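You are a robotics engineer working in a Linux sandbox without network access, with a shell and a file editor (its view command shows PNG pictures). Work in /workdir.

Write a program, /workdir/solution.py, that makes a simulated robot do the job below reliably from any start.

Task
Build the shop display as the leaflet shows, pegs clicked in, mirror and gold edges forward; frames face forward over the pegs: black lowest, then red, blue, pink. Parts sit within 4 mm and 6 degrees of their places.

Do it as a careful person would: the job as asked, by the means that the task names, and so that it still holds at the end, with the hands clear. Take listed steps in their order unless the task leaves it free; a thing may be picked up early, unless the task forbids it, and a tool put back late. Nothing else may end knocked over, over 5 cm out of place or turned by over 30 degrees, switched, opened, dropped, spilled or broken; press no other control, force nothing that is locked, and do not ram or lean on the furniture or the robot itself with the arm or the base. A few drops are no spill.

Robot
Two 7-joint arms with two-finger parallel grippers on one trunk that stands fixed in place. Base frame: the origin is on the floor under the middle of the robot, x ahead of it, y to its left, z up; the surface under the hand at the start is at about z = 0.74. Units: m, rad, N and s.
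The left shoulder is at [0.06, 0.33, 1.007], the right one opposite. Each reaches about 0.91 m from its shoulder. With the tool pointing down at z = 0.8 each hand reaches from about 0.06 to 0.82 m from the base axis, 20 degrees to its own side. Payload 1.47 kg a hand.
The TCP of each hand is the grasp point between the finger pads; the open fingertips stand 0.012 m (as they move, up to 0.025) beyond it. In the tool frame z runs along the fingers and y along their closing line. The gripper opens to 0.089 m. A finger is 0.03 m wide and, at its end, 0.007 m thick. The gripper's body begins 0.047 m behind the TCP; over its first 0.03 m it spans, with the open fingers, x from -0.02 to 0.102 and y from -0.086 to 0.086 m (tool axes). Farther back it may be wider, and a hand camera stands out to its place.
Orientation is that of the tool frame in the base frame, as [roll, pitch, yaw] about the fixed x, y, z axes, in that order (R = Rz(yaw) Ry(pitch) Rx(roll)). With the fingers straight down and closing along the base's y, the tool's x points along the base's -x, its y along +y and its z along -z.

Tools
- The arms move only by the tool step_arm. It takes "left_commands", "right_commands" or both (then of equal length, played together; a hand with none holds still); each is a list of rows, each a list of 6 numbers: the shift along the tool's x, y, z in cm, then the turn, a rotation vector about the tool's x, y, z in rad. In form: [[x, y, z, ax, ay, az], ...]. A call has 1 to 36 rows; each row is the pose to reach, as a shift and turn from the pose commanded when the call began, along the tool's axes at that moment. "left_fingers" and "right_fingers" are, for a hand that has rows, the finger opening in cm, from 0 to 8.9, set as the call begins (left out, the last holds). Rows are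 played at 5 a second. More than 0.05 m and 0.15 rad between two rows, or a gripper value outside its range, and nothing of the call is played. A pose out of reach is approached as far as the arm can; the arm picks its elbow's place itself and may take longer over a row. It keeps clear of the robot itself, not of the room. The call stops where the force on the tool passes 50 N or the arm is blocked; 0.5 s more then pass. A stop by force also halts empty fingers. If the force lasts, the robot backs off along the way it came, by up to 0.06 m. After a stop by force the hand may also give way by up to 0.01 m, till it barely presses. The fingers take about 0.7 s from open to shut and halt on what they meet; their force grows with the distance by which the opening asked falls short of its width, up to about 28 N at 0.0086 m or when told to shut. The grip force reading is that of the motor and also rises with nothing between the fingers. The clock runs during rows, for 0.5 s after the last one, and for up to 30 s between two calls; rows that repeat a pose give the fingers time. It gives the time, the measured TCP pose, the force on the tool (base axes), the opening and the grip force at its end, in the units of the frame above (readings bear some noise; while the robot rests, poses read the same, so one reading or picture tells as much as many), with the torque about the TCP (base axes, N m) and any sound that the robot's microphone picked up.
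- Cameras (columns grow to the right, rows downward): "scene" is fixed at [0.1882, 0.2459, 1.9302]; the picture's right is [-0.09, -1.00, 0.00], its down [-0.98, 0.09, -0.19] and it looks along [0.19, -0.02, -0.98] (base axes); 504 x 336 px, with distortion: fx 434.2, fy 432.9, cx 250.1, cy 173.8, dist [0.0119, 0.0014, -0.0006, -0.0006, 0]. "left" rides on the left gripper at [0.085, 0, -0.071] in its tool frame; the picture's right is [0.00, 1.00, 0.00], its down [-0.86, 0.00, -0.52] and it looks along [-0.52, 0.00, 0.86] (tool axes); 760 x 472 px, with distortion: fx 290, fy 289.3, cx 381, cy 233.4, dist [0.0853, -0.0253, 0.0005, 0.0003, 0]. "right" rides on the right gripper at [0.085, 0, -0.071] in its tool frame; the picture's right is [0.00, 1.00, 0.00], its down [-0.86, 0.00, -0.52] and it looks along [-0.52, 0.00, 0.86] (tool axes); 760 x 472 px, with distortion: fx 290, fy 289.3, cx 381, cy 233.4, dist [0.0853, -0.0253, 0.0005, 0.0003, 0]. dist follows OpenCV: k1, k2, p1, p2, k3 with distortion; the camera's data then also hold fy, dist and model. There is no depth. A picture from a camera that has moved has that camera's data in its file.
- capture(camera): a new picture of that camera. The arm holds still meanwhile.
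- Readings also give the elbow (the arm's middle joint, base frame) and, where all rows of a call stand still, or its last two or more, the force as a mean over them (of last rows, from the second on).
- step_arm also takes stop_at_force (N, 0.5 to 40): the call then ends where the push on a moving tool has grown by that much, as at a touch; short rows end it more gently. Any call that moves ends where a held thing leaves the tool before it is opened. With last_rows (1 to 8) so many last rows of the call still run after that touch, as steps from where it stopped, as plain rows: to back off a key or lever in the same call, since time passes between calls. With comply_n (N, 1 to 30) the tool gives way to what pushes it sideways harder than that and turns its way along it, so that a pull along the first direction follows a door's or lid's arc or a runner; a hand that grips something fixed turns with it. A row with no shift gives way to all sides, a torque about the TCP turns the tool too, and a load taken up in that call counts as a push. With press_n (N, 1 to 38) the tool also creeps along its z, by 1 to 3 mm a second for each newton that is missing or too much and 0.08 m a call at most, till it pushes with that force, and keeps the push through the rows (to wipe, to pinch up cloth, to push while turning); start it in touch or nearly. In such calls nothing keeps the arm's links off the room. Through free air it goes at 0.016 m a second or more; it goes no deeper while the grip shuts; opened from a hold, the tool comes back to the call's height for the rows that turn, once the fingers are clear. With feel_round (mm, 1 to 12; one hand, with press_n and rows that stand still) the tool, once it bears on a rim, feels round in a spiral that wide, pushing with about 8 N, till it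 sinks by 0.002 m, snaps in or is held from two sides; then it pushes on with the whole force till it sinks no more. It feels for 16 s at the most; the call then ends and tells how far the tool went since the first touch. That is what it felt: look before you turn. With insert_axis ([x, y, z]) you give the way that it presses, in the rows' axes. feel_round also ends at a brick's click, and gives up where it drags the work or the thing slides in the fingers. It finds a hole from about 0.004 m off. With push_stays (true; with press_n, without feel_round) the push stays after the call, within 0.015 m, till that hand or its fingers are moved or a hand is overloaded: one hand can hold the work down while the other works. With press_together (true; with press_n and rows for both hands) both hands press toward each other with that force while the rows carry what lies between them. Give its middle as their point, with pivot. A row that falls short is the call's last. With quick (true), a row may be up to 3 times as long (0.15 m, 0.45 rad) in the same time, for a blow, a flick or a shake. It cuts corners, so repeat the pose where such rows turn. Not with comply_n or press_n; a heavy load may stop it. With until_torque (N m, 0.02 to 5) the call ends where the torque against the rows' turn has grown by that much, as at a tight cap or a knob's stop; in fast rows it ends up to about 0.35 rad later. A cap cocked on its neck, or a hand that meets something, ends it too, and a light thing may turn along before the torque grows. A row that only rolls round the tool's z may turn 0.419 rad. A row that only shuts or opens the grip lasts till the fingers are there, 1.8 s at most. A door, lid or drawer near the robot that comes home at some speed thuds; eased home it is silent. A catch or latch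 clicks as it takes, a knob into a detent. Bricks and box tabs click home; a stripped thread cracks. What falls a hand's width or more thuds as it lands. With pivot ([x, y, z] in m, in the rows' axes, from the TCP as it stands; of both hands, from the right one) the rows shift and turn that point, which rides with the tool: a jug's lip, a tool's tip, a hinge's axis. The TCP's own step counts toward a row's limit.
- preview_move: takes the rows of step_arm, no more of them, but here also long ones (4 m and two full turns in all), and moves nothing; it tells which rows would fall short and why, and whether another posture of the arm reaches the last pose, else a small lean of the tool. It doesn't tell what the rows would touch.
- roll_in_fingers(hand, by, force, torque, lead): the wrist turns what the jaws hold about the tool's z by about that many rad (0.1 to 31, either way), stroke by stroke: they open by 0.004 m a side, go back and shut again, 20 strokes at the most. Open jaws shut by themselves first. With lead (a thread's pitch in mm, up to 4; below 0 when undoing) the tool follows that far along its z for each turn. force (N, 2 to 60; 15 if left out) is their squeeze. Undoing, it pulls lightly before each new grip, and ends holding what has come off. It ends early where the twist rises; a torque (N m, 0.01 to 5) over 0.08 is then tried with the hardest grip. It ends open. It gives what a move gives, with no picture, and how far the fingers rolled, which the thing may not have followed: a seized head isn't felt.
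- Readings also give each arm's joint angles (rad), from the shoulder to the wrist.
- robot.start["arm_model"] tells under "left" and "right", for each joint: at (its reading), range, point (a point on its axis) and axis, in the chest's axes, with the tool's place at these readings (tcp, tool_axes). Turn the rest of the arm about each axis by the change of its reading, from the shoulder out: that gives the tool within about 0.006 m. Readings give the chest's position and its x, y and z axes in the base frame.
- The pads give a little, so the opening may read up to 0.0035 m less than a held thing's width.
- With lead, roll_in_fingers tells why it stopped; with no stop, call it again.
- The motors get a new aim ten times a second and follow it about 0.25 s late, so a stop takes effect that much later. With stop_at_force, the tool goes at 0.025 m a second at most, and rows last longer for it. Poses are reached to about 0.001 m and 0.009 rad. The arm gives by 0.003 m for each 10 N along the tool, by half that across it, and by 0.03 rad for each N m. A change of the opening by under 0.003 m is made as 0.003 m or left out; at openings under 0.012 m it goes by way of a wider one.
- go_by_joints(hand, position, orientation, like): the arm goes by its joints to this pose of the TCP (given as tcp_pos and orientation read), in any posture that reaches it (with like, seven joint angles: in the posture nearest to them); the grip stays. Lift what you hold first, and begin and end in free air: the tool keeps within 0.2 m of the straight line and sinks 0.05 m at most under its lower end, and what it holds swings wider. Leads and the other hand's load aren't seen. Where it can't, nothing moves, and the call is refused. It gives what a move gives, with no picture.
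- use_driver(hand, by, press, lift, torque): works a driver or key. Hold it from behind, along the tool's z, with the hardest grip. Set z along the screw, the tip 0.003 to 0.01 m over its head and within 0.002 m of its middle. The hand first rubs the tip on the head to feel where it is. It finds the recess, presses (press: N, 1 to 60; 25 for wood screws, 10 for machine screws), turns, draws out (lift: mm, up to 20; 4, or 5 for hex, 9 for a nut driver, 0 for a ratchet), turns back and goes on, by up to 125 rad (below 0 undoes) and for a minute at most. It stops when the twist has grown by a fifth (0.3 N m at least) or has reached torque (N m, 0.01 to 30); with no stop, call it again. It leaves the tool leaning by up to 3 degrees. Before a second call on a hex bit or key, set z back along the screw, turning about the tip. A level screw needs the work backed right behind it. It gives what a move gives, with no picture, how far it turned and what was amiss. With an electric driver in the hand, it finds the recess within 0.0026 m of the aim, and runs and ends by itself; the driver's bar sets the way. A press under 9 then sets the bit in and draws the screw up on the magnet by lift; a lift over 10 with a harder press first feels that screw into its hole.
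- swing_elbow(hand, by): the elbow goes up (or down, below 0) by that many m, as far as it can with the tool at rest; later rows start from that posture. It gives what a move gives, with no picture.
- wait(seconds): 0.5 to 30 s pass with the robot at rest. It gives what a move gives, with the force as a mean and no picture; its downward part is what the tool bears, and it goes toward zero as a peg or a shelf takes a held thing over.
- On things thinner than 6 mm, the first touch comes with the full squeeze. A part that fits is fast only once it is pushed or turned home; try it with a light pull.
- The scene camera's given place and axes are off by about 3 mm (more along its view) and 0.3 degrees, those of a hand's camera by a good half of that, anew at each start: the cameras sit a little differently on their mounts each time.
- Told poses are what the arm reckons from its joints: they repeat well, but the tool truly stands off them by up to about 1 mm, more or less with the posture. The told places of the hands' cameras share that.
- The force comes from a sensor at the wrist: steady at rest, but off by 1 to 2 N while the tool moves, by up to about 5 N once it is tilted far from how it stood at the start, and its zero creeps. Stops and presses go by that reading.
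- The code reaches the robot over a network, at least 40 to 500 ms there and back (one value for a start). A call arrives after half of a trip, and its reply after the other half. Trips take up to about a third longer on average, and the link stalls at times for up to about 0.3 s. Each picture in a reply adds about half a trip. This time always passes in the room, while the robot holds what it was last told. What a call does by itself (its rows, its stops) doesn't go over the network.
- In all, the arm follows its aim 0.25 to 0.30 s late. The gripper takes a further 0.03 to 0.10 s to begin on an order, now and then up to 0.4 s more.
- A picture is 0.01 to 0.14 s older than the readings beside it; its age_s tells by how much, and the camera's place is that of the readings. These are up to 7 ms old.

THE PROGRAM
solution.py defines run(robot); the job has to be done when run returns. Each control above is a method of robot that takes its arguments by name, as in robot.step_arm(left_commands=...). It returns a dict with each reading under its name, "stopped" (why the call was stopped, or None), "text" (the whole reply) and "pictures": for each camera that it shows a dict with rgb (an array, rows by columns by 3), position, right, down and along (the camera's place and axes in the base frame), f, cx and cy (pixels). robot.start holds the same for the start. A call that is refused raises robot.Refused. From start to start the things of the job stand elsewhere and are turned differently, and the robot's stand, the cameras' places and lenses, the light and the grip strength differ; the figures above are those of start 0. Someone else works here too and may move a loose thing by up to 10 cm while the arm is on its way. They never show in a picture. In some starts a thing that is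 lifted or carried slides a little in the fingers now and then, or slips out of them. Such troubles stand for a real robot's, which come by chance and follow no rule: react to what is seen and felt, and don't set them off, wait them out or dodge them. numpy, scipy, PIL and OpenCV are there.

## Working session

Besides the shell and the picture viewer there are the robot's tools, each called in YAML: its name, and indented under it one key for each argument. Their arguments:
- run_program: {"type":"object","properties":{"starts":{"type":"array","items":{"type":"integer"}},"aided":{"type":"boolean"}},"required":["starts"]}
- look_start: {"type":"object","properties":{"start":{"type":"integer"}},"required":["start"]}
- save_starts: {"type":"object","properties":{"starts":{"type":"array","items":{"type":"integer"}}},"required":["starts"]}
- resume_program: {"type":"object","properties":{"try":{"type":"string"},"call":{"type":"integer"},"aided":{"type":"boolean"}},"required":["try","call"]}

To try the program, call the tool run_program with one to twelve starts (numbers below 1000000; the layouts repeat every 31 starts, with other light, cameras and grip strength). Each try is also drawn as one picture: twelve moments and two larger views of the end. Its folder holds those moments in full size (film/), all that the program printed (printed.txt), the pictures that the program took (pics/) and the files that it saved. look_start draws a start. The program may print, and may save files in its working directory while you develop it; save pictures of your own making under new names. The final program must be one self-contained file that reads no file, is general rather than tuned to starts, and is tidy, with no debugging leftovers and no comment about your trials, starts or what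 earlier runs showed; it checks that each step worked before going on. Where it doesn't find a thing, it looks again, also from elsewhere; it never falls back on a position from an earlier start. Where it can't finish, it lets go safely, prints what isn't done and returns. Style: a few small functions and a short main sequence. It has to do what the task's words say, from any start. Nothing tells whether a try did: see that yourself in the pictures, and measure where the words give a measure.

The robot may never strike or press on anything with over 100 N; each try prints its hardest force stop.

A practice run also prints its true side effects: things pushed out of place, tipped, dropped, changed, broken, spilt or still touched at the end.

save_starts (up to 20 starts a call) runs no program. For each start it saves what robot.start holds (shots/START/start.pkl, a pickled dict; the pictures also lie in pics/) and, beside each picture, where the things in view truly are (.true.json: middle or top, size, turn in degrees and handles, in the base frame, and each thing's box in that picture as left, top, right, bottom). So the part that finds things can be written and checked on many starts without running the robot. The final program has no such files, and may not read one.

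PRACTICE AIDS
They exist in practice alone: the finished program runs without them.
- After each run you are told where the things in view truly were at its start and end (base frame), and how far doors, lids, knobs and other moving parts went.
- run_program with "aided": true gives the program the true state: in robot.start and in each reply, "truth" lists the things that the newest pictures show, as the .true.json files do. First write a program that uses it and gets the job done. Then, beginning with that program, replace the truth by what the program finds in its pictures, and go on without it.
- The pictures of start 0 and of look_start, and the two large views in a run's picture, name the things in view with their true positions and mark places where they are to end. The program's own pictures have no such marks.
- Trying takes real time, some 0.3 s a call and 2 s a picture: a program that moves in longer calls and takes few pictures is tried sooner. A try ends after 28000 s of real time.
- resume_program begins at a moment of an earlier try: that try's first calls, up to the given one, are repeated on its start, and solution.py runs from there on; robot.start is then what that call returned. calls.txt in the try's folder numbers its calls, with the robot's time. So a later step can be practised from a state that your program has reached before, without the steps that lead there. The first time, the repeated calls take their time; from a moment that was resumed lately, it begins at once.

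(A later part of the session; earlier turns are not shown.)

```bash
cd /workdir && wc -l src/* && cat src/a_geometry.py src/b_vision.py
```

```text
  222 src/a_geometry.py
  305 src/b_vision.py
  195 src/c_arms.py
  166 src/d_parts.py
  252 src/e_bench.py
  197 src/f_plans.py
  221 src/g_skills.py
  146 src/h_run.py
 1704 total
"""Builds the shop display of the leaflet from the parts on the bench.

Every part, rack and gripper is a set of painted boxes. The same boxes serve to find a part in the
pictures, to measure its pose, and to keep the arms clear. Poses are 4 x 4 matrices; shapes are in mm.
"""
import contextlib
import functools
import itertools
import math
from dataclasses import dataclass, field, replace

import cv2
import numpy as np
from scipy.spatial.transform import Rotation

MM = 0.001
TABLE = 0.74
X, Y, Z = np.eye(3)
RANDOM = np.random.default_rng(0)


# ---------------------------------------------------------------- poses and boxes

def pose(at=(0, 0, 0), turn=(0, 0, 0)):
    at, turn = np.broadcast_arrays(np.array(at, float), np.array(turn, float))
    result = np.zeros(at.shape[:-1] + (4, 4))
    result[..., :3, :3] = Rotation.from_rotvec(turn.reshape(-1, 3).copy()).as_matrix().reshape(at.shape + (3,))
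    result[..., :3, 3], result[..., 3, 3] = at, 1
    return result


def pose_of(x, y, z, at):
    result = np.eye(4)
    result[:3] = np.transpose([x, y, z, at])
    return result


def turn_about(point, turn):
    return pose(point) @ pose(turn=turn) @ pose(-np.asarray(point))


def turn_of(poses):
    return Rotation.from_matrix(poses[..., :3, :3]).as_rotvec()


def place(poses, points):
    """Points of a body in the outer frame, for one pose or many."""
    if np.ndim(points) == 1:
        return poses[..., :3, :3] @ points + poses[..., :3, 3]
    return points @ poses[..., :3, :3].swapaxes(-1, -2) + poses[..., None, :3, 3]


def length(vectors):
    return np.linalg.norm(vectors, axis=-1)


def unit(vectors):
    return vectors / (length(vectors)[..., None] + 1e-12)


inverse = np.linalg.inv
BOX = np.dtype([('pose', float, (4, 4)), ('half', float, 3), ('paint', 'U8')])
SIGNS = np.array(list(itertools.product((-1, 1), repeat=3)))


def box(paint, *spans):
    """A box from its spans along x, y and z; a single number stands for a span about zero."""
    ends = np.array([span if np.ndim(span) else (-span, span) for span in spans]) * MM
    return np.array([(pose(ends.mean(1)), np.ptp(ends, axis=1) / 2, paint)], BOX)


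def wire(paint, points, deep, wide):
    """Bars from point to point, so deep along y and so wide across."""
    bars = []
    for a, b in zip(np.array(points[:-1]), np.array(points[1:])):
        along = unit(b - a)
        across = unit(np.cross(along, Y))
        bars.append((pose_of(along, np.cross(across, along), across, (a + b) / 2 * MM),
                     np.array([length(b - a), deep, wide]) / 2 * MM, paint))
    return np.array(bars, BOX)


def cylinder(paint, radius, span, sides=8):
    half = math.pi / sides
    slab = box(paint, radius * math.cos(half), radius * math.sin(half), span)
    return moved(slab, pose(turn=np.outer(np.arange(sides // 2) * 2 * half, Z))).ravel()


def moved(boxes, poses):
    placed = poses[..., None, :, :] @ boxes['pose']
    result = np.broadcast_to(boxes, placed.shape[:-2]).copy()
    result['pose'] = placed
    return result


def joined(groups):
    return np.concatenate([np.zeros(0, BOX), *groups])


def corners(boxes):
    return place(boxes['pose'], SIGNS * boxes['half'][..., None, :])


def cast(origin, rays, boxes):
    """For each ray: how far along it the first box is met, which box that is, and its normal there."""
    axes, half = boxes['pose'][:, :3, :3], boxes['half'].T[..., None].astype('f4')
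    start = np.einsum('mi,mij->jm', origin - boxes['pose'][:, :3, 3], axes)[..., None].astype('f4')
    ways = (axes.transpose(2, 0, 1) @ rays.T + 1e-9).astype('f4')
    middle, spread = -start / ways, half / np.abs(ways)
    enters, leaves = middle - spread, (middle + spread).min(0)
    enter = enters.max(0)
    enter[(enter > leaves) | (enter < 0)] = np.inf
    first, each = enter.argmin(0), np.arange(len(rays))
    normals = axes[first, :, enters[:, first, each].argmax(0)]
    return enter[first, each], first, -normals * np.sign((normals * rays).sum(1))[:, None]


def separation(a, b):
    """For pairs of boxes: the widest gap between them along any of their axes, or across two of them."""
    u, v = (np.ascontiguousarray(boxes['pose'][:, :3].transpose(2, 1, 0), 'f4') for boxes in (a, b))
    crossed = np.cross(u[:3, None], v[None, :3], axis=2).reshape(9, 3, -1)
    lines = np.concatenate([u[:3], v[:3], crossed])
    spans = np.concatenate([u[:3] * a['half'].T[:, None], v[:3] * b['half'].T[:, None], u[3:] - v[3:]], dtype='f4')
    along, sizes = np.abs(np.einsum('lin,sin->sln', lines, spans)), np.linalg.norm(lines, axis=1)
    return ((along[6] - along[:6].sum(0) - 1e-7) / (sizes + 1e-6)).max(0)


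def clearance(bodies, obstacles, enough=0.03):
    """For each row of boxes, its gap to the obstacles (below zero where they overlap)."""
    flat, gaps = bodies.ravel(), np.full(bodies.size, enough)
    points, radii = flat['pose'][:, :, 3].T.astype('f4', order='C'), length(flat['half']).astype('f4')
    near = [np.flatnonzero((np.abs(to_local @ points) - half).max(0) < radii + enough) for to_local, half in
            zip(inverse(obstacles['pose'])[:, :3].astype('f4'), obstacles['half'][..., None].astype('f4'))]
    own, other = np.concatenate([np.zeros(0, int), *near]), np.repeat(np.arange(len(near)), [len(each) for each in near])
    for first in range(0, len(own), 2000):
        pairs = slice(first, first + 2000)
        np.minimum.at(gaps, own[pairs], separation(flat[own[pairs]], obstacles[other[pairs]]))
    return gaps.reshape(bodies.shape).min(-1)


class Shape:
    """Boxes, with points along their edges that the pictures are compared with."""

    def __init__(self, *groups):
        self.boxes = joined(groups)
        self.corners = corners(self.boxes).reshape(-1, 3)
        self.centre = (self.corners.min(0) + self.corners.max(0)) / 2
        self.size = length(np.ptp(self.corners, axis=0))
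        edges = []
        for frame, half, paint in self.boxes:
            for axis in np.flatnonzero(half > 1.9 * MM):
                count = math.ceil(math.sqrt(half[axis] / self.size * 250))
                along = np.outer((np.arange(count) + 0.5) / count * 2 - 1, frame[:3, axis] * half[axis])
                for signs in SIGNS[SIGNS[:, axis] > 0] * (np.arange(3) != axis):
                    inward = -frame[:3, :3] @ (signs * np.minimum(half, self.size / 30))
                    edges += [(point, frame[:3, axis], frame[:3, :3] @ signs, inward, paint)
                              for point in place(frame, signs * half) + along]
        edges = np.array(edges, [(name, float, 3) for name in ('at', 'along', 'out', 'in')] + [('paint', 'U8')])
        local = place(inverse(self.boxes['pose']), edges['at'] + 0.2 * MM * edges['out'])
        self.edges = RANDOM.permutation(edges[~(np.abs(local) < self.boxes['half'][:, None]).all(2).any(0)])


# ---------------------------------------------------------------- the parts
# Axes as in the finished display: x to the viewer's right, y to the back, z up, from the middle of the foot.

def side_panel():
    treads = [box('navy', 2.5, (50 * k - 111, 50 * k - 61), (0, 34 + 28 * k)) for k in range(4)]
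    tabs = [box('navy', 2.5, (50 * k - 96, 50 * k - 76), (34 + 28 * k, 39 + 28 * k)) for k in range(4)]
    prongs = [box('navy', 2.5, span, (126, 150)) for span in ((89, 97.5), (102.5, 111))]
    return Shape(*treads, *tabs, box('navy', 2.5, (89, 111), (0, 126)), *prongs)


def spectacles(paint):
    angles = np.linspace(0, 2 * math.pi, 13)
    rim = np.c_[34.4 + 25.1 * np.cos(angles), -1.4 + 1.9 * np.cos(angles), 23.3 + 21.6 * np.sin(angles)]
    front = ((rim, 2.5), ([(0, -4.2, 34.8), (10, -3.1, 32.1)], 2.9), ([(57, 0.4, 31.4), (68, 3.6, 31.4)], 4.3))
    inner = [(-66, 6.2, 32.4), (15.9, 6.4, 32.3), (32, 6.6, 25.3), (55.7, 6.4, 2)]
    outer = [(66, 6.2, 32.4), (-15.7, 17.8, 32.3), (-31, 20.1, 25.3), (-54.6, 23.3, 2)]
    return Shape(*(wire(paint, np.multiply(points, (side, 1, 1)), 3.6, wide) for side in (-1, 1) for points, wide in front),
                 wire(paint, inner, 2, 3.8), wire(paint, outer, 2, 3.8))


PLINTH = Shape(box('wood', 98, 128, (0, 17.5)), box('shade', 50.3, (-118.3, -113.7), (17.5, 17.6)),
               *(box('shade', (x - 2.8, x + 2.8), (-102.3, 120.3), (17.5, 17.6)) for x in (-78, 78)),
               *(box('wood', span, 128, (17.5, 20)) for span in ((-98, -90), (90, 98))),
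               *(box('wood', 98, span, (17.5, 20)) for span in ((-128, -124), (124, 128))))
PANEL = side_panel()
SHELF = Shape(box('white', 90, (-20, 24), (0, 5)), box('gold', 90, (-24, -20), (0, 5)),
              box('shade', 2.7, (-13.7, -8.3), (-0.1, 5.1)),
              *(box('shade', (x - 2.9, x + 2.9), 10.4, (-0.1, 5.1)) for x in (-78, 78)))
PEG = Shape(cylinder('gold', 3.1, (0, 5)), cylinder('gold', 6.7, (5, 17.5)), cylinder('gold', 5.5, (17, 21)))
MIRROR = Shape(box('white', 90, 2, (0, 100)), box('white', 30, 2, (100, 112)), box('glass', 71, (-2.1, -2), (16, 94)))
HEADER = Shape(box('teal', 75, 6, (0, 40)))
PLATE = Shape(box('red', 50, 2, (0, 34)))
FRAMES = {paint: spectacles(paint) for paint in ('black', 'red', 'blue', 'pink')}

RAILS = Shape(*(box('grey', (x - 6, x + 6), 150, (0, 12)) for x in (-50, 50)))
PANEL_RACK = Shape(box('grey', 37, 120, (0, 17)))
MIRROR_RACK = Shape(box('grey', (-200, 100), (-87, 13), (0, 17)))
DISH = Shape(box('purple', 25, 25, (0, 15)))
CARTON = Shape(box('card', 80, 55, (0, 90)))
LEAFLET = Shape(moved(box('white', 212, (0, 4), (0, 300)), pose(turn=-0.496 * X)))


def tip_of(opening):
    """How far the fingertips stand beyond the TCP."""
    return -0.0305 + math.sqrt(0.055 ** 2 - (opening / 2 - 0.009) ** 2)


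def fingers(opening, pieces=((14.8, 7.5, 17.5, 0), (14.8, 8.5, 38, 17.5))):
    """Pairs of boxes, each so wide, so thick from the pad outward, and from so far to so far behind the tip."""
    tip, pad = tip_of(opening) / MM, opening / 2 / MM
    return joined(box('black', wide, sorted((side * pad, side * (pad + thick))), (tip - far, tip - near))
                  for wide, thick, far, near in pieces for side in (-1, 1))


def gripper(opening):
    """Fingers, knuckles, body and camera in the tool frame."""
    knuckles = (7.5, 55 - 0.11 * opening / MM, 107, 62)
    return joined([fingers(opening, ((14.8, 7.5, 38, 0), (10, 15, 38, 12), (15, 23, 54, 38), (15, 33, 72, 54), knuckles)),
                   box('white', (-22, 28), 52, (-85, -47)), box('white', (-55, 38), 50, (-160, -85)),
                   box('black', (28, 105), 17, (-110, -58))])


# ---------------------------------------------------------------- seeing

ANY = (-9, -9, 369, 369)
PAINTS = {  # Ranges of hue (degrees), saturation and brightness: from, wholly from, wholly to, to.
    'table': [((125, 140, 158, 167), (0.15, 0.27, 0.6, 0.7), (0.15, 0.25, 2, 2))],
    'teal': [((161, 170, 190, 198), (0.2, 0.33, 2, 2), (0.06, 0.14, 2, 2)),
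             ((152, 160, 190, 198), (0.56, 0.68, 2, 2), (0.06, 0.14, 2, 2))],
    'navy': [((180, 200, 242, 255), (0.1, 0.2, 2, 2), (0.02, 0.08, 0.68, 0.8))],
    'blue': [((175, 212, 245, 258), (0.28, 0.45, 2, 2), (0.12, 0.22, 2, 2))],
    'red': [((-16, -8, 12, 26), (0.25, 0.52, 2, 2), (0.15, 0.28, 2, 2))],
    'pink': [((-40, -25, 8, 25), (0.06, 0.17, 0.42, 0.55), (0.36, 0.52, 2, 2))],
    'gold': [((36, 42, 65, 95), (0.28, 0.45, 2, 2), (0.14, 0.26, 2, 2)),
             ((28, 36, 105, 122), (0.5, 0.62, 2, 2), (0.05, 0.1, 0.33, 0.45))],
    'wood': [((18, 25, 41, 48), (0.2, 0.3, 0.8, 2), (0.12, 0.3, 2, 2))],
    'card': [((18, 25, 56, 66), (0.25, 0.36, 2, 2), (0.12, 0.24, 2, 2))],
    'purple': [((250, 265, 300, 315), (0.25, 0.4, 2, 2), (0.06, 0.14, 2, 2))],
    'white': [(ANY, (-1, -1, 0.17, 0.27), (0.5, 0.72, 2, 2))],
    'grey': [(ANY, (-1, -1, 0.16, 0.28), (-1, -1, 0.7, 0.85))],
    'black': [(ANY, (-1, -1, 0.36, 0.52), (-1, -1, 0.17, 0.42))],
    'shade': [(ANY, (-1, -1, 2, 2), (-1, -1, 0.35, 0.7))],
    'glass': [(ANY, (-1, -1, 2, 2), (-1, -1, 0.5, 0.7))]}


class View:
    """A picture freed of its distortion, with the pose of its camera and the robot's boxes at that time."""

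    def __init__(self, picture, camera, robot_boxes, gain):
        self.camera, self.robot_boxes, self.gain, self.known = camera, robot_boxes, gain, {}
        self.focal, self.middle = np.array([picture['f'], picture['fy']]), np.array([picture['cx'], picture['cy']]) - 0.5
        self.lens = np.r_[np.c_[np.diag(self.focal), self.middle], [Z]]
        whole = np.dstack([picture['rgb'], np.full(picture['rgb'].shape[:2], 255)]).astype(np.uint8)
        flat = cv2.undistort(whole, self.lens, np.array(picture['dist'], float))
        self.rgb, self.valid = cv2.GaussianBlur(flat[..., :3], (0, 0), 0.5), (flat[..., 3] == 255).astype(np.uint8)
        self.hsv = cv2.cvtColor(self.rgb, cv2.COLOR_RGB2HSV_FULL)

    def project(self, points):
        local = (points - self.camera[:3, 3]) @ self.camera[:3, :3]
        return local[..., :2] / np.maximum(local[..., 2:], 0.005) * self.focal + self.middle, local[..., 2]

    def rays(self, pixels):
        return np.c_[(pixels - self.middle) / self.focal, np.ones(len(pixels))] @ self.camera[:3, :3].T

    def likeness(self, paint):
        """How much each pixel looks like this paint, from 0 to 255."""
        if paint not in self.known:
            level, ramp, layers = np.arange(256) / 256, (0, 255, 255, 0), []
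            for hue, saturation, brightness in PAINTS[paint]:
                table = np.dstack([np.interp((level * 360 - hue[0]) % 360 + hue[0] + 1e-6, hue, ramp),
                                   np.interp(level, saturation, ramp), np.interp(level * self.gain, brightness, ramp)])
                h, s, v = cv2.split(cv2.LUT(self.hsv, table.astype(np.uint8)))
                layers.append(np.minimum(np.minimum(h, s), v))
            self.known[paint] = np.max(layers, 0) * self.valid
        return self.known[paint]

    def cover(self, boxes):
        mask = np.zeros_like(self.valid)
        for pixels, depth in zip(*self.project(corners(boxes))):
            if depth.max() > 0.005:
                cv2.fillConvexPoly(mask, cv2.convexHull(np.rint(pixels).astype(np.int32)), 1)
        return grown(mask, 2)

    def evidence(self, paints, others):
        """Likeness to each paint, without the pixels that the robot and other things account for."""
        told = np.maximum(self.cover(self.robot_boxes) * 255, grown(255 - grown(255 - self.likeness('black'), 9), 9) * ('black' in paints))
        for paint in set(others['paint']):
            told = np.maximum(told, self.cover(others[others['paint'] == paint]) * self.likeness(paint))
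        return np.array([cv2.subtract(self.likeness(paint), grown(told, 1)) for paint in paints])


def grown(image, pixels):
    return cv2.dilate(image, np.ones((2 * pixels + 1,) * 2, np.uint8))


def sample(image, pixels):
    return cv2.remap(image, pixels.astype('f4'), None, cv2.INTER_LINEAR) if len(pixels) else np.zeros(pixels.shape[:2])


@dataclass
class Play:
    """How far a thing may be off: within a plane (shift, turn) and out of it (lift, tilt)."""
    shift: float
    turn: float
    lift: float = 1 * MM
    tilt: float = 0.004
    normal: np.ndarray = field(default_factory=Z.copy)

    def spread(self):
        along, zero = np.outer(self.normal, self.normal), np.zeros((3, 3))
        across = np.eye(3) - along
        return np.block([[self.shift * across + self.lift * along, zero], [zero, self.turn * along + self.tilt * across]])


def nudged(poses, pivot, steps):
    centre = place(poses, pivot)
    return pose(centre + steps[..., :3], steps[..., 3:]) @ pose(-centre) @ poses


class Search:
    """Finds poses that put a shape's paints inside its edges, and not outside them."""

    def __init__(self, shape, views, others):
        edges = shape.edges[shape.edges['paint'] != 'glass'][:200]
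        paints, self.paint = np.unique(edges['paint'], return_inverse=True)
        self.shape, self.views = shape, views
        self.points = np.stack([edges['at'] + edges['in'], edges['at'] + edges['out'] * max(2.5 * MM, shape.size / 40)], 1)
        self.sharp = [view.evidence(paints, others) for view in views]
        self.soft = [np.array([cv2.blur(layer, (5, 5)) for layer in layers]) for layers in self.sharp]

    def score(self, poses, images, count):
        points = self.points[:count].reshape(-1, 3)
        points, total = np.c_[points, np.ones(len(points))].T.astype('f4'), 0
        weights = np.tile(np.float32([1, -0.7]), points.shape[1] // 2)
        for view, layers in zip(self.views, images):
            rows = (view.lens @ inverse(view.camera)[:3] @ poses).astype('f4').swapaxes(0, 1)
            u, v, depth = rows @ points
            depth = np.maximum(depth, 0.005)
            v = np.clip(v / depth, 0, layers.shape[1] - 1) + np.repeat(self.paint[:count], 2).astype('f4') * layers.shape[1]
            total = total + cv2.remap(np.concatenate(layers), u / depth, v, cv2.INTER_NEAREST) @ weights
        return total

    def guesses(self, resting, inside):
        """Poses like the resting ones, turned anyhow, with a point of the shape on a pixel of its paint."""
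        main, count = np.bincount(self.paint).argmax(), 24000 // len(self.views)
        found = [resting[:1]]
        for view, layers in zip(self.views, self.sharp):
            pixels = np.argwhere(layers[main] > 100)[:, ::-1]
            if len(pixels):
                poses = pose(turn=np.outer(RANDOM.uniform(0, 2 * math.pi, count), Z)) @ RANDOM.choice(resting, count)
                own = place(poses, RANDOM.choice(self.points[self.paint == main, :1], count))[:, 0]
                rays, eye = view.rays(RANDOM.choice(pixels, count)), view.camera[:3, 3]
                poses[:, :3, 3] += eye + rays * ((own[:, 2] - eye[2]) / np.minimum(rays[:, 2], -0.01))[:, None] - own
                found.append(poses[inside(place(poses, self.shape.centre))])
        return np.concatenate(found)

    def distinct(self, poses, scores, count):
        """The best poses, leaving out those that are nearly the same as a better one."""
        marks, left, picked = place(poses, self.points[:12, 0]), np.argsort(-scores), []
        while len(left) and len(picked) < count:
            picked.append(left[0])
            left = left[length(marks[left] - marks[left[0]]).max(1) > max(5 * MM, self.shape.size / 25)]
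        return poses[picked]

    def climb(self, poses, play, keep):
        """The best poses reached from these by ever smaller random steps, best first."""
        poses = poses[np.argsort(-self.score(poses, self.soft, 24))[:2500]]
        poses = self.distinct(poses, self.score(poses, self.soft, 80), keep)
        for stage in range(10):
            steps = RANDOM.normal(size=(len(poses), 24 + 4 * stage, 6)) @ play.spread() * 0.72 ** stage
            steps *= RANDOM.random(steps.shape[:2])[..., None] * (np.arange(steps.shape[1]) > 0)[:, None]
            tries = nudged(poses[:, None], self.shape.centre, steps)
            scores = self.score(tries.reshape(-1, 4, 4), self.soft if stage < 6 else self.sharp, 80 + 13 * stage)
            scores = scores.reshape(len(poses), -1)
            poses = self.distinct(tries[np.arange(len(poses)), scores.argmax(1)], scores.max(1), max(3, len(poses) * 0.72))
        return poses


class Outline:
    """The edges of a shape that show in a view, and what lies on their two sides."""

    def __init__(self, view, shape, where, others):
        edges = shape.edges[:800]
        pixels, depth = view.project(place(where, edges['at']))
        along, out = (view.project(place(where, edges['at'] + 1e-4 * edges[way]))[0] - pixels for way in ('along', 'out'))
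        normals = unit(along[:, ::-1] * (1, -1))
        normals *= np.where((normals * out).sum(1) < 0, -1, 1)[:, None]
        keep = (depth > 0.03) & (length(along) * depth > 0.006)
        keep &= sample(view.valid, pixels[:, None] + normals[:, None] * [[-4], [4]]).min(1) > 0
        others = joined([others, view.robot_boxes])
        spots = view.project(corners(others))[0]
        near = (spots.max(1) > pixels.min(0) - 2).all(1) & (spots.min(1) < pixels.max(0) + 2).all(1)
        boxes, eye = joined([moved(shape.boxes, where), others[near]]), view.camera[:3, 3]
        keep[keep] = cast(eye, view.rays(pixels[keep]), boxes)[0] > depth[keep] - 0.8 * MM
        pixels, normals, depth = pixels[keep], normals[keep], depth[keep]
        paint, own, upness, hidden = [], [], [], False
        for side in (-1.2, 1.2):
            far, which, normal = cast(eye, view.rays(pixels + side * normals), boxes)
            paint.append(np.where(np.isinf(far), 'table', boxes['paint'][which]))
            own.append(np.isfinite(far) & (which < len(shape.boxes)))
            upness.append(np.where(np.isinf(far), 1, normal[:, 2]))
            hidden = hidden | (~own[-1] & (far < depth - 2 * MM))
        same, step = paint[0] == paint[1], upness[0] - upness[1]
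        shows = own[0] & ~hidden & (~same | (np.abs(step) > 0.6))
        self.view, self.at, self.normals = view, edges['at'][keep][shows], normals[shows]
        self.inner, self.outer = paint[0][shows], np.where(own[1], paint[1], '')[shows]
        self.crease = (same * np.sign(step))[shows, None]

    def measure(self, where, reach):
        """For each edge point: the pixel where the edge is seen, and how clearly."""
        view, offsets = self.view, np.arange(-2 * reach - 3, 2 * reach + 4) / 2
        pixels = view.project(place(where, self.at))[0]
        lines = pixels[:, None] + self.normals[:, None] * offsets[:, None]
        colours = sample(view.rgb, lines).astype(float)
        slope = length(colours[:, 4:-2] - colours[:, 2:-4])
        darkens = np.sign(colours[:, :-6].sum(2) - colours[:, 6:].sum(2))
        fits = np.zeros_like(slope)
        for paint in set(self.inner) | set(self.outer) - {''}:
            like = sample(view.likeness(paint), lines) / 255
            before, after = like[:, :-6], like[:, 6:]
            inner = np.where(self.crease, (darkens == self.crease) * np.minimum(before, after) * 0.6, before - after)
            fits = np.maximum(fits, (self.inner == paint)[:, None] * inner)
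            fits = np.maximum(fits, (self.outer == paint)[:, None] * (self.crease == 0) * (after - before))
        offsets = offsets[3:-3]
        best = (np.sqrt(slope) * fits * np.exp(-(offsets / reach) ** 2)).argmax(1)
        centre, each = offsets[best], np.arange(len(best))
        for _ in range(3):
            weights = slope ** 2 * np.exp(-(offsets - centre[:, None]) ** 2 / 1.5) + 1e-9
            centre = weights @ offsets / weights.sum(1)
        clear = np.minimum(1, 2.5 * fits[each, best]) * np.clip(slope[each, best] / 6 - 0.5, 0, 1)
        return pixels + self.normals * centre[:, None], clear

    def errors(self, where, seen, pivot):
        """How far the seen edges are from the shape's, and how that changes with a small step of the shape."""
        view, points = self.view, place(where, self.at)
        pixels, depth = view.project(points)
        by_shift = np.c_[self.normals * view.focal, -(self.normals * (pixels - view.middle)).sum(1)] / depth[:, None]
        by_shift = by_shift @ view.camera[:3, :3].T
        return ((seen - pixels) * self.normals).sum(1), np.c_[by_shift, np.cross(points - place(where, pivot), by_shift)]


@dataclass
class Fit:
    pose: np.ndarray
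    matched: float = 0.0
    expected: int = 0

    @property
    def share(self):
        return self.matched / (self.expected + 4)

    @property
    def worth(self):
        return self.share * self.matched


def fit(shape, views, others, start, play, guess=None, pivot=None):
    """Lays the shape's edges on those in the views, keeping within the play about the guess."""
    where, guess = start, start if guess is None else guess
    pivot, stiffness = shape.centre if pivot is None else pivot, inverse(play.spread() @ play.spread())
    for stage, reach in enumerate((7, 4, 3, 3)):
        if stage % 2 == 0:
            outlines = [o for o in (Outline(view, shape, where, others) for view in views) if len(o.at) > 3]
        if not outlines:
            return Fit(start)
        seen, clear = zip(*(o.measure(where, reach) for o in outlines))
        clear = np.concatenate(clear)
        for scale in np.geomspace(reach * 0.7, reach * 0.3, 4):
            errors, slopes = map(np.concatenate, zip(*(o.errors(where, s, pivot) for o, s in zip(outlines, seen))))
            weights = clear / (1 + (errors / scale) ** 2) ** 2
            weights *= 1.5 * min(1, 60 / (weights.sum() + 1e-9))
            off = np.r_[place(where, pivot) - place(guess, pivot), turn_of(where @ inverse(guess))]
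            step = np.linalg.solve(slopes.T * weights @ slopes + stiffness, slopes.T @ (weights * errors) - stiffness @ off)
            where = nudged(where, pivot, step)
    return Fit(where, (clear * np.exp(-(errors / 1.5) ** 2)).sum(), len(clear))


def calibrated(mount, views, opening):
    """The camera's true pose on its hand, from where the open fingers show in views taken in the tool frame."""
    shape, play = Shape(fingers(opening)), Play(1.8 * MM, 0.002, 1.8 * MM, 0.002)
    found = Fit(np.eye(4))
    for _ in range(2):
        found = fit(shape, views, gripper(opening)[4:10], found.pose, play, np.eye(4), mount[:3, 3])
    return inverse(found.pose) @ mount if found.share > 0.5 else mount


def best_fit(shape, views, others, starts, play):
    return max((fit(shape, views, others, start, play) for start in starts), key=lambda found: found.worth)


def turned_round(shape, where):
    """The pose that is most easily taken for this one."""
    return where @ turn_about(shape.centre, math.pi * (X if shape is PEG else Z))


def refit(shape, views, others, starts, play, roam):
    """The fit at the first of these poses, unless one within the roaming play of any of them is clearly better."""
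    near = fit(shape, views, others, starts[0], play)
    steps = RANDOM.normal(size=(300, len(starts), 6)) @ roam.spread()
    poses = Search(shape, views, others).climb(nudged(np.array(starts), shape.centre, steps).reshape(-1, 4, 4), roam, 12)
    far = best_fit(shape, views, others, poses[:2], play)
    return far if far.worth > 1.15 * near.worth + 0.5 else near


def find(shape, views, others, resting, play, inside):
    """Looks for a shape wherever its centre is inside, in poses like the resting ones."""
    search = Search(shape, views, others)
    poses = search.climb(search.guesses(resting, inside), replace(play, shift=shape.size / 4, turn=0.6), 48)
    return best_fit(shape, views, others, [*poses[:3], turned_round(shape, poses[0])], play)


def bench_outline(views):
    """The corners of the green top, from where the views show it."""
    xs, ys = np.meshgrid(np.arange(0.1, 1.2, 0.005), np.arange(-0.7, 1.1, 0.005))
    cells = np.dstack([xs, ys, np.full_like(xs, TABLE)])
    green = np.any([sample(view.likeness('table') * (view.hsv[..., 1] > 80), view.project(cells)[0]) > 128 for view in views], 0)
    pieces = cv2.connectedComponents(cv2.erode(green.astype(np.uint8), np.ones((3, 3), np.uint8)))[1]
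    largest = np.bincount(pieces[pieces > 0]).argmax()
    return cv2.convexHull(cells[pieces == largest][:, :2].astype('f4'))[:, 0]


def within(outline, points):
    """How far the points lie inside a convex outline."""
    inward = unit((np.roll(outline, -1, 0) - outline)[:, ::-1] * (-1, 1))
    return (points[..., :2] @ inward.T - (outline * inward).sum(1)).min(-1)
```

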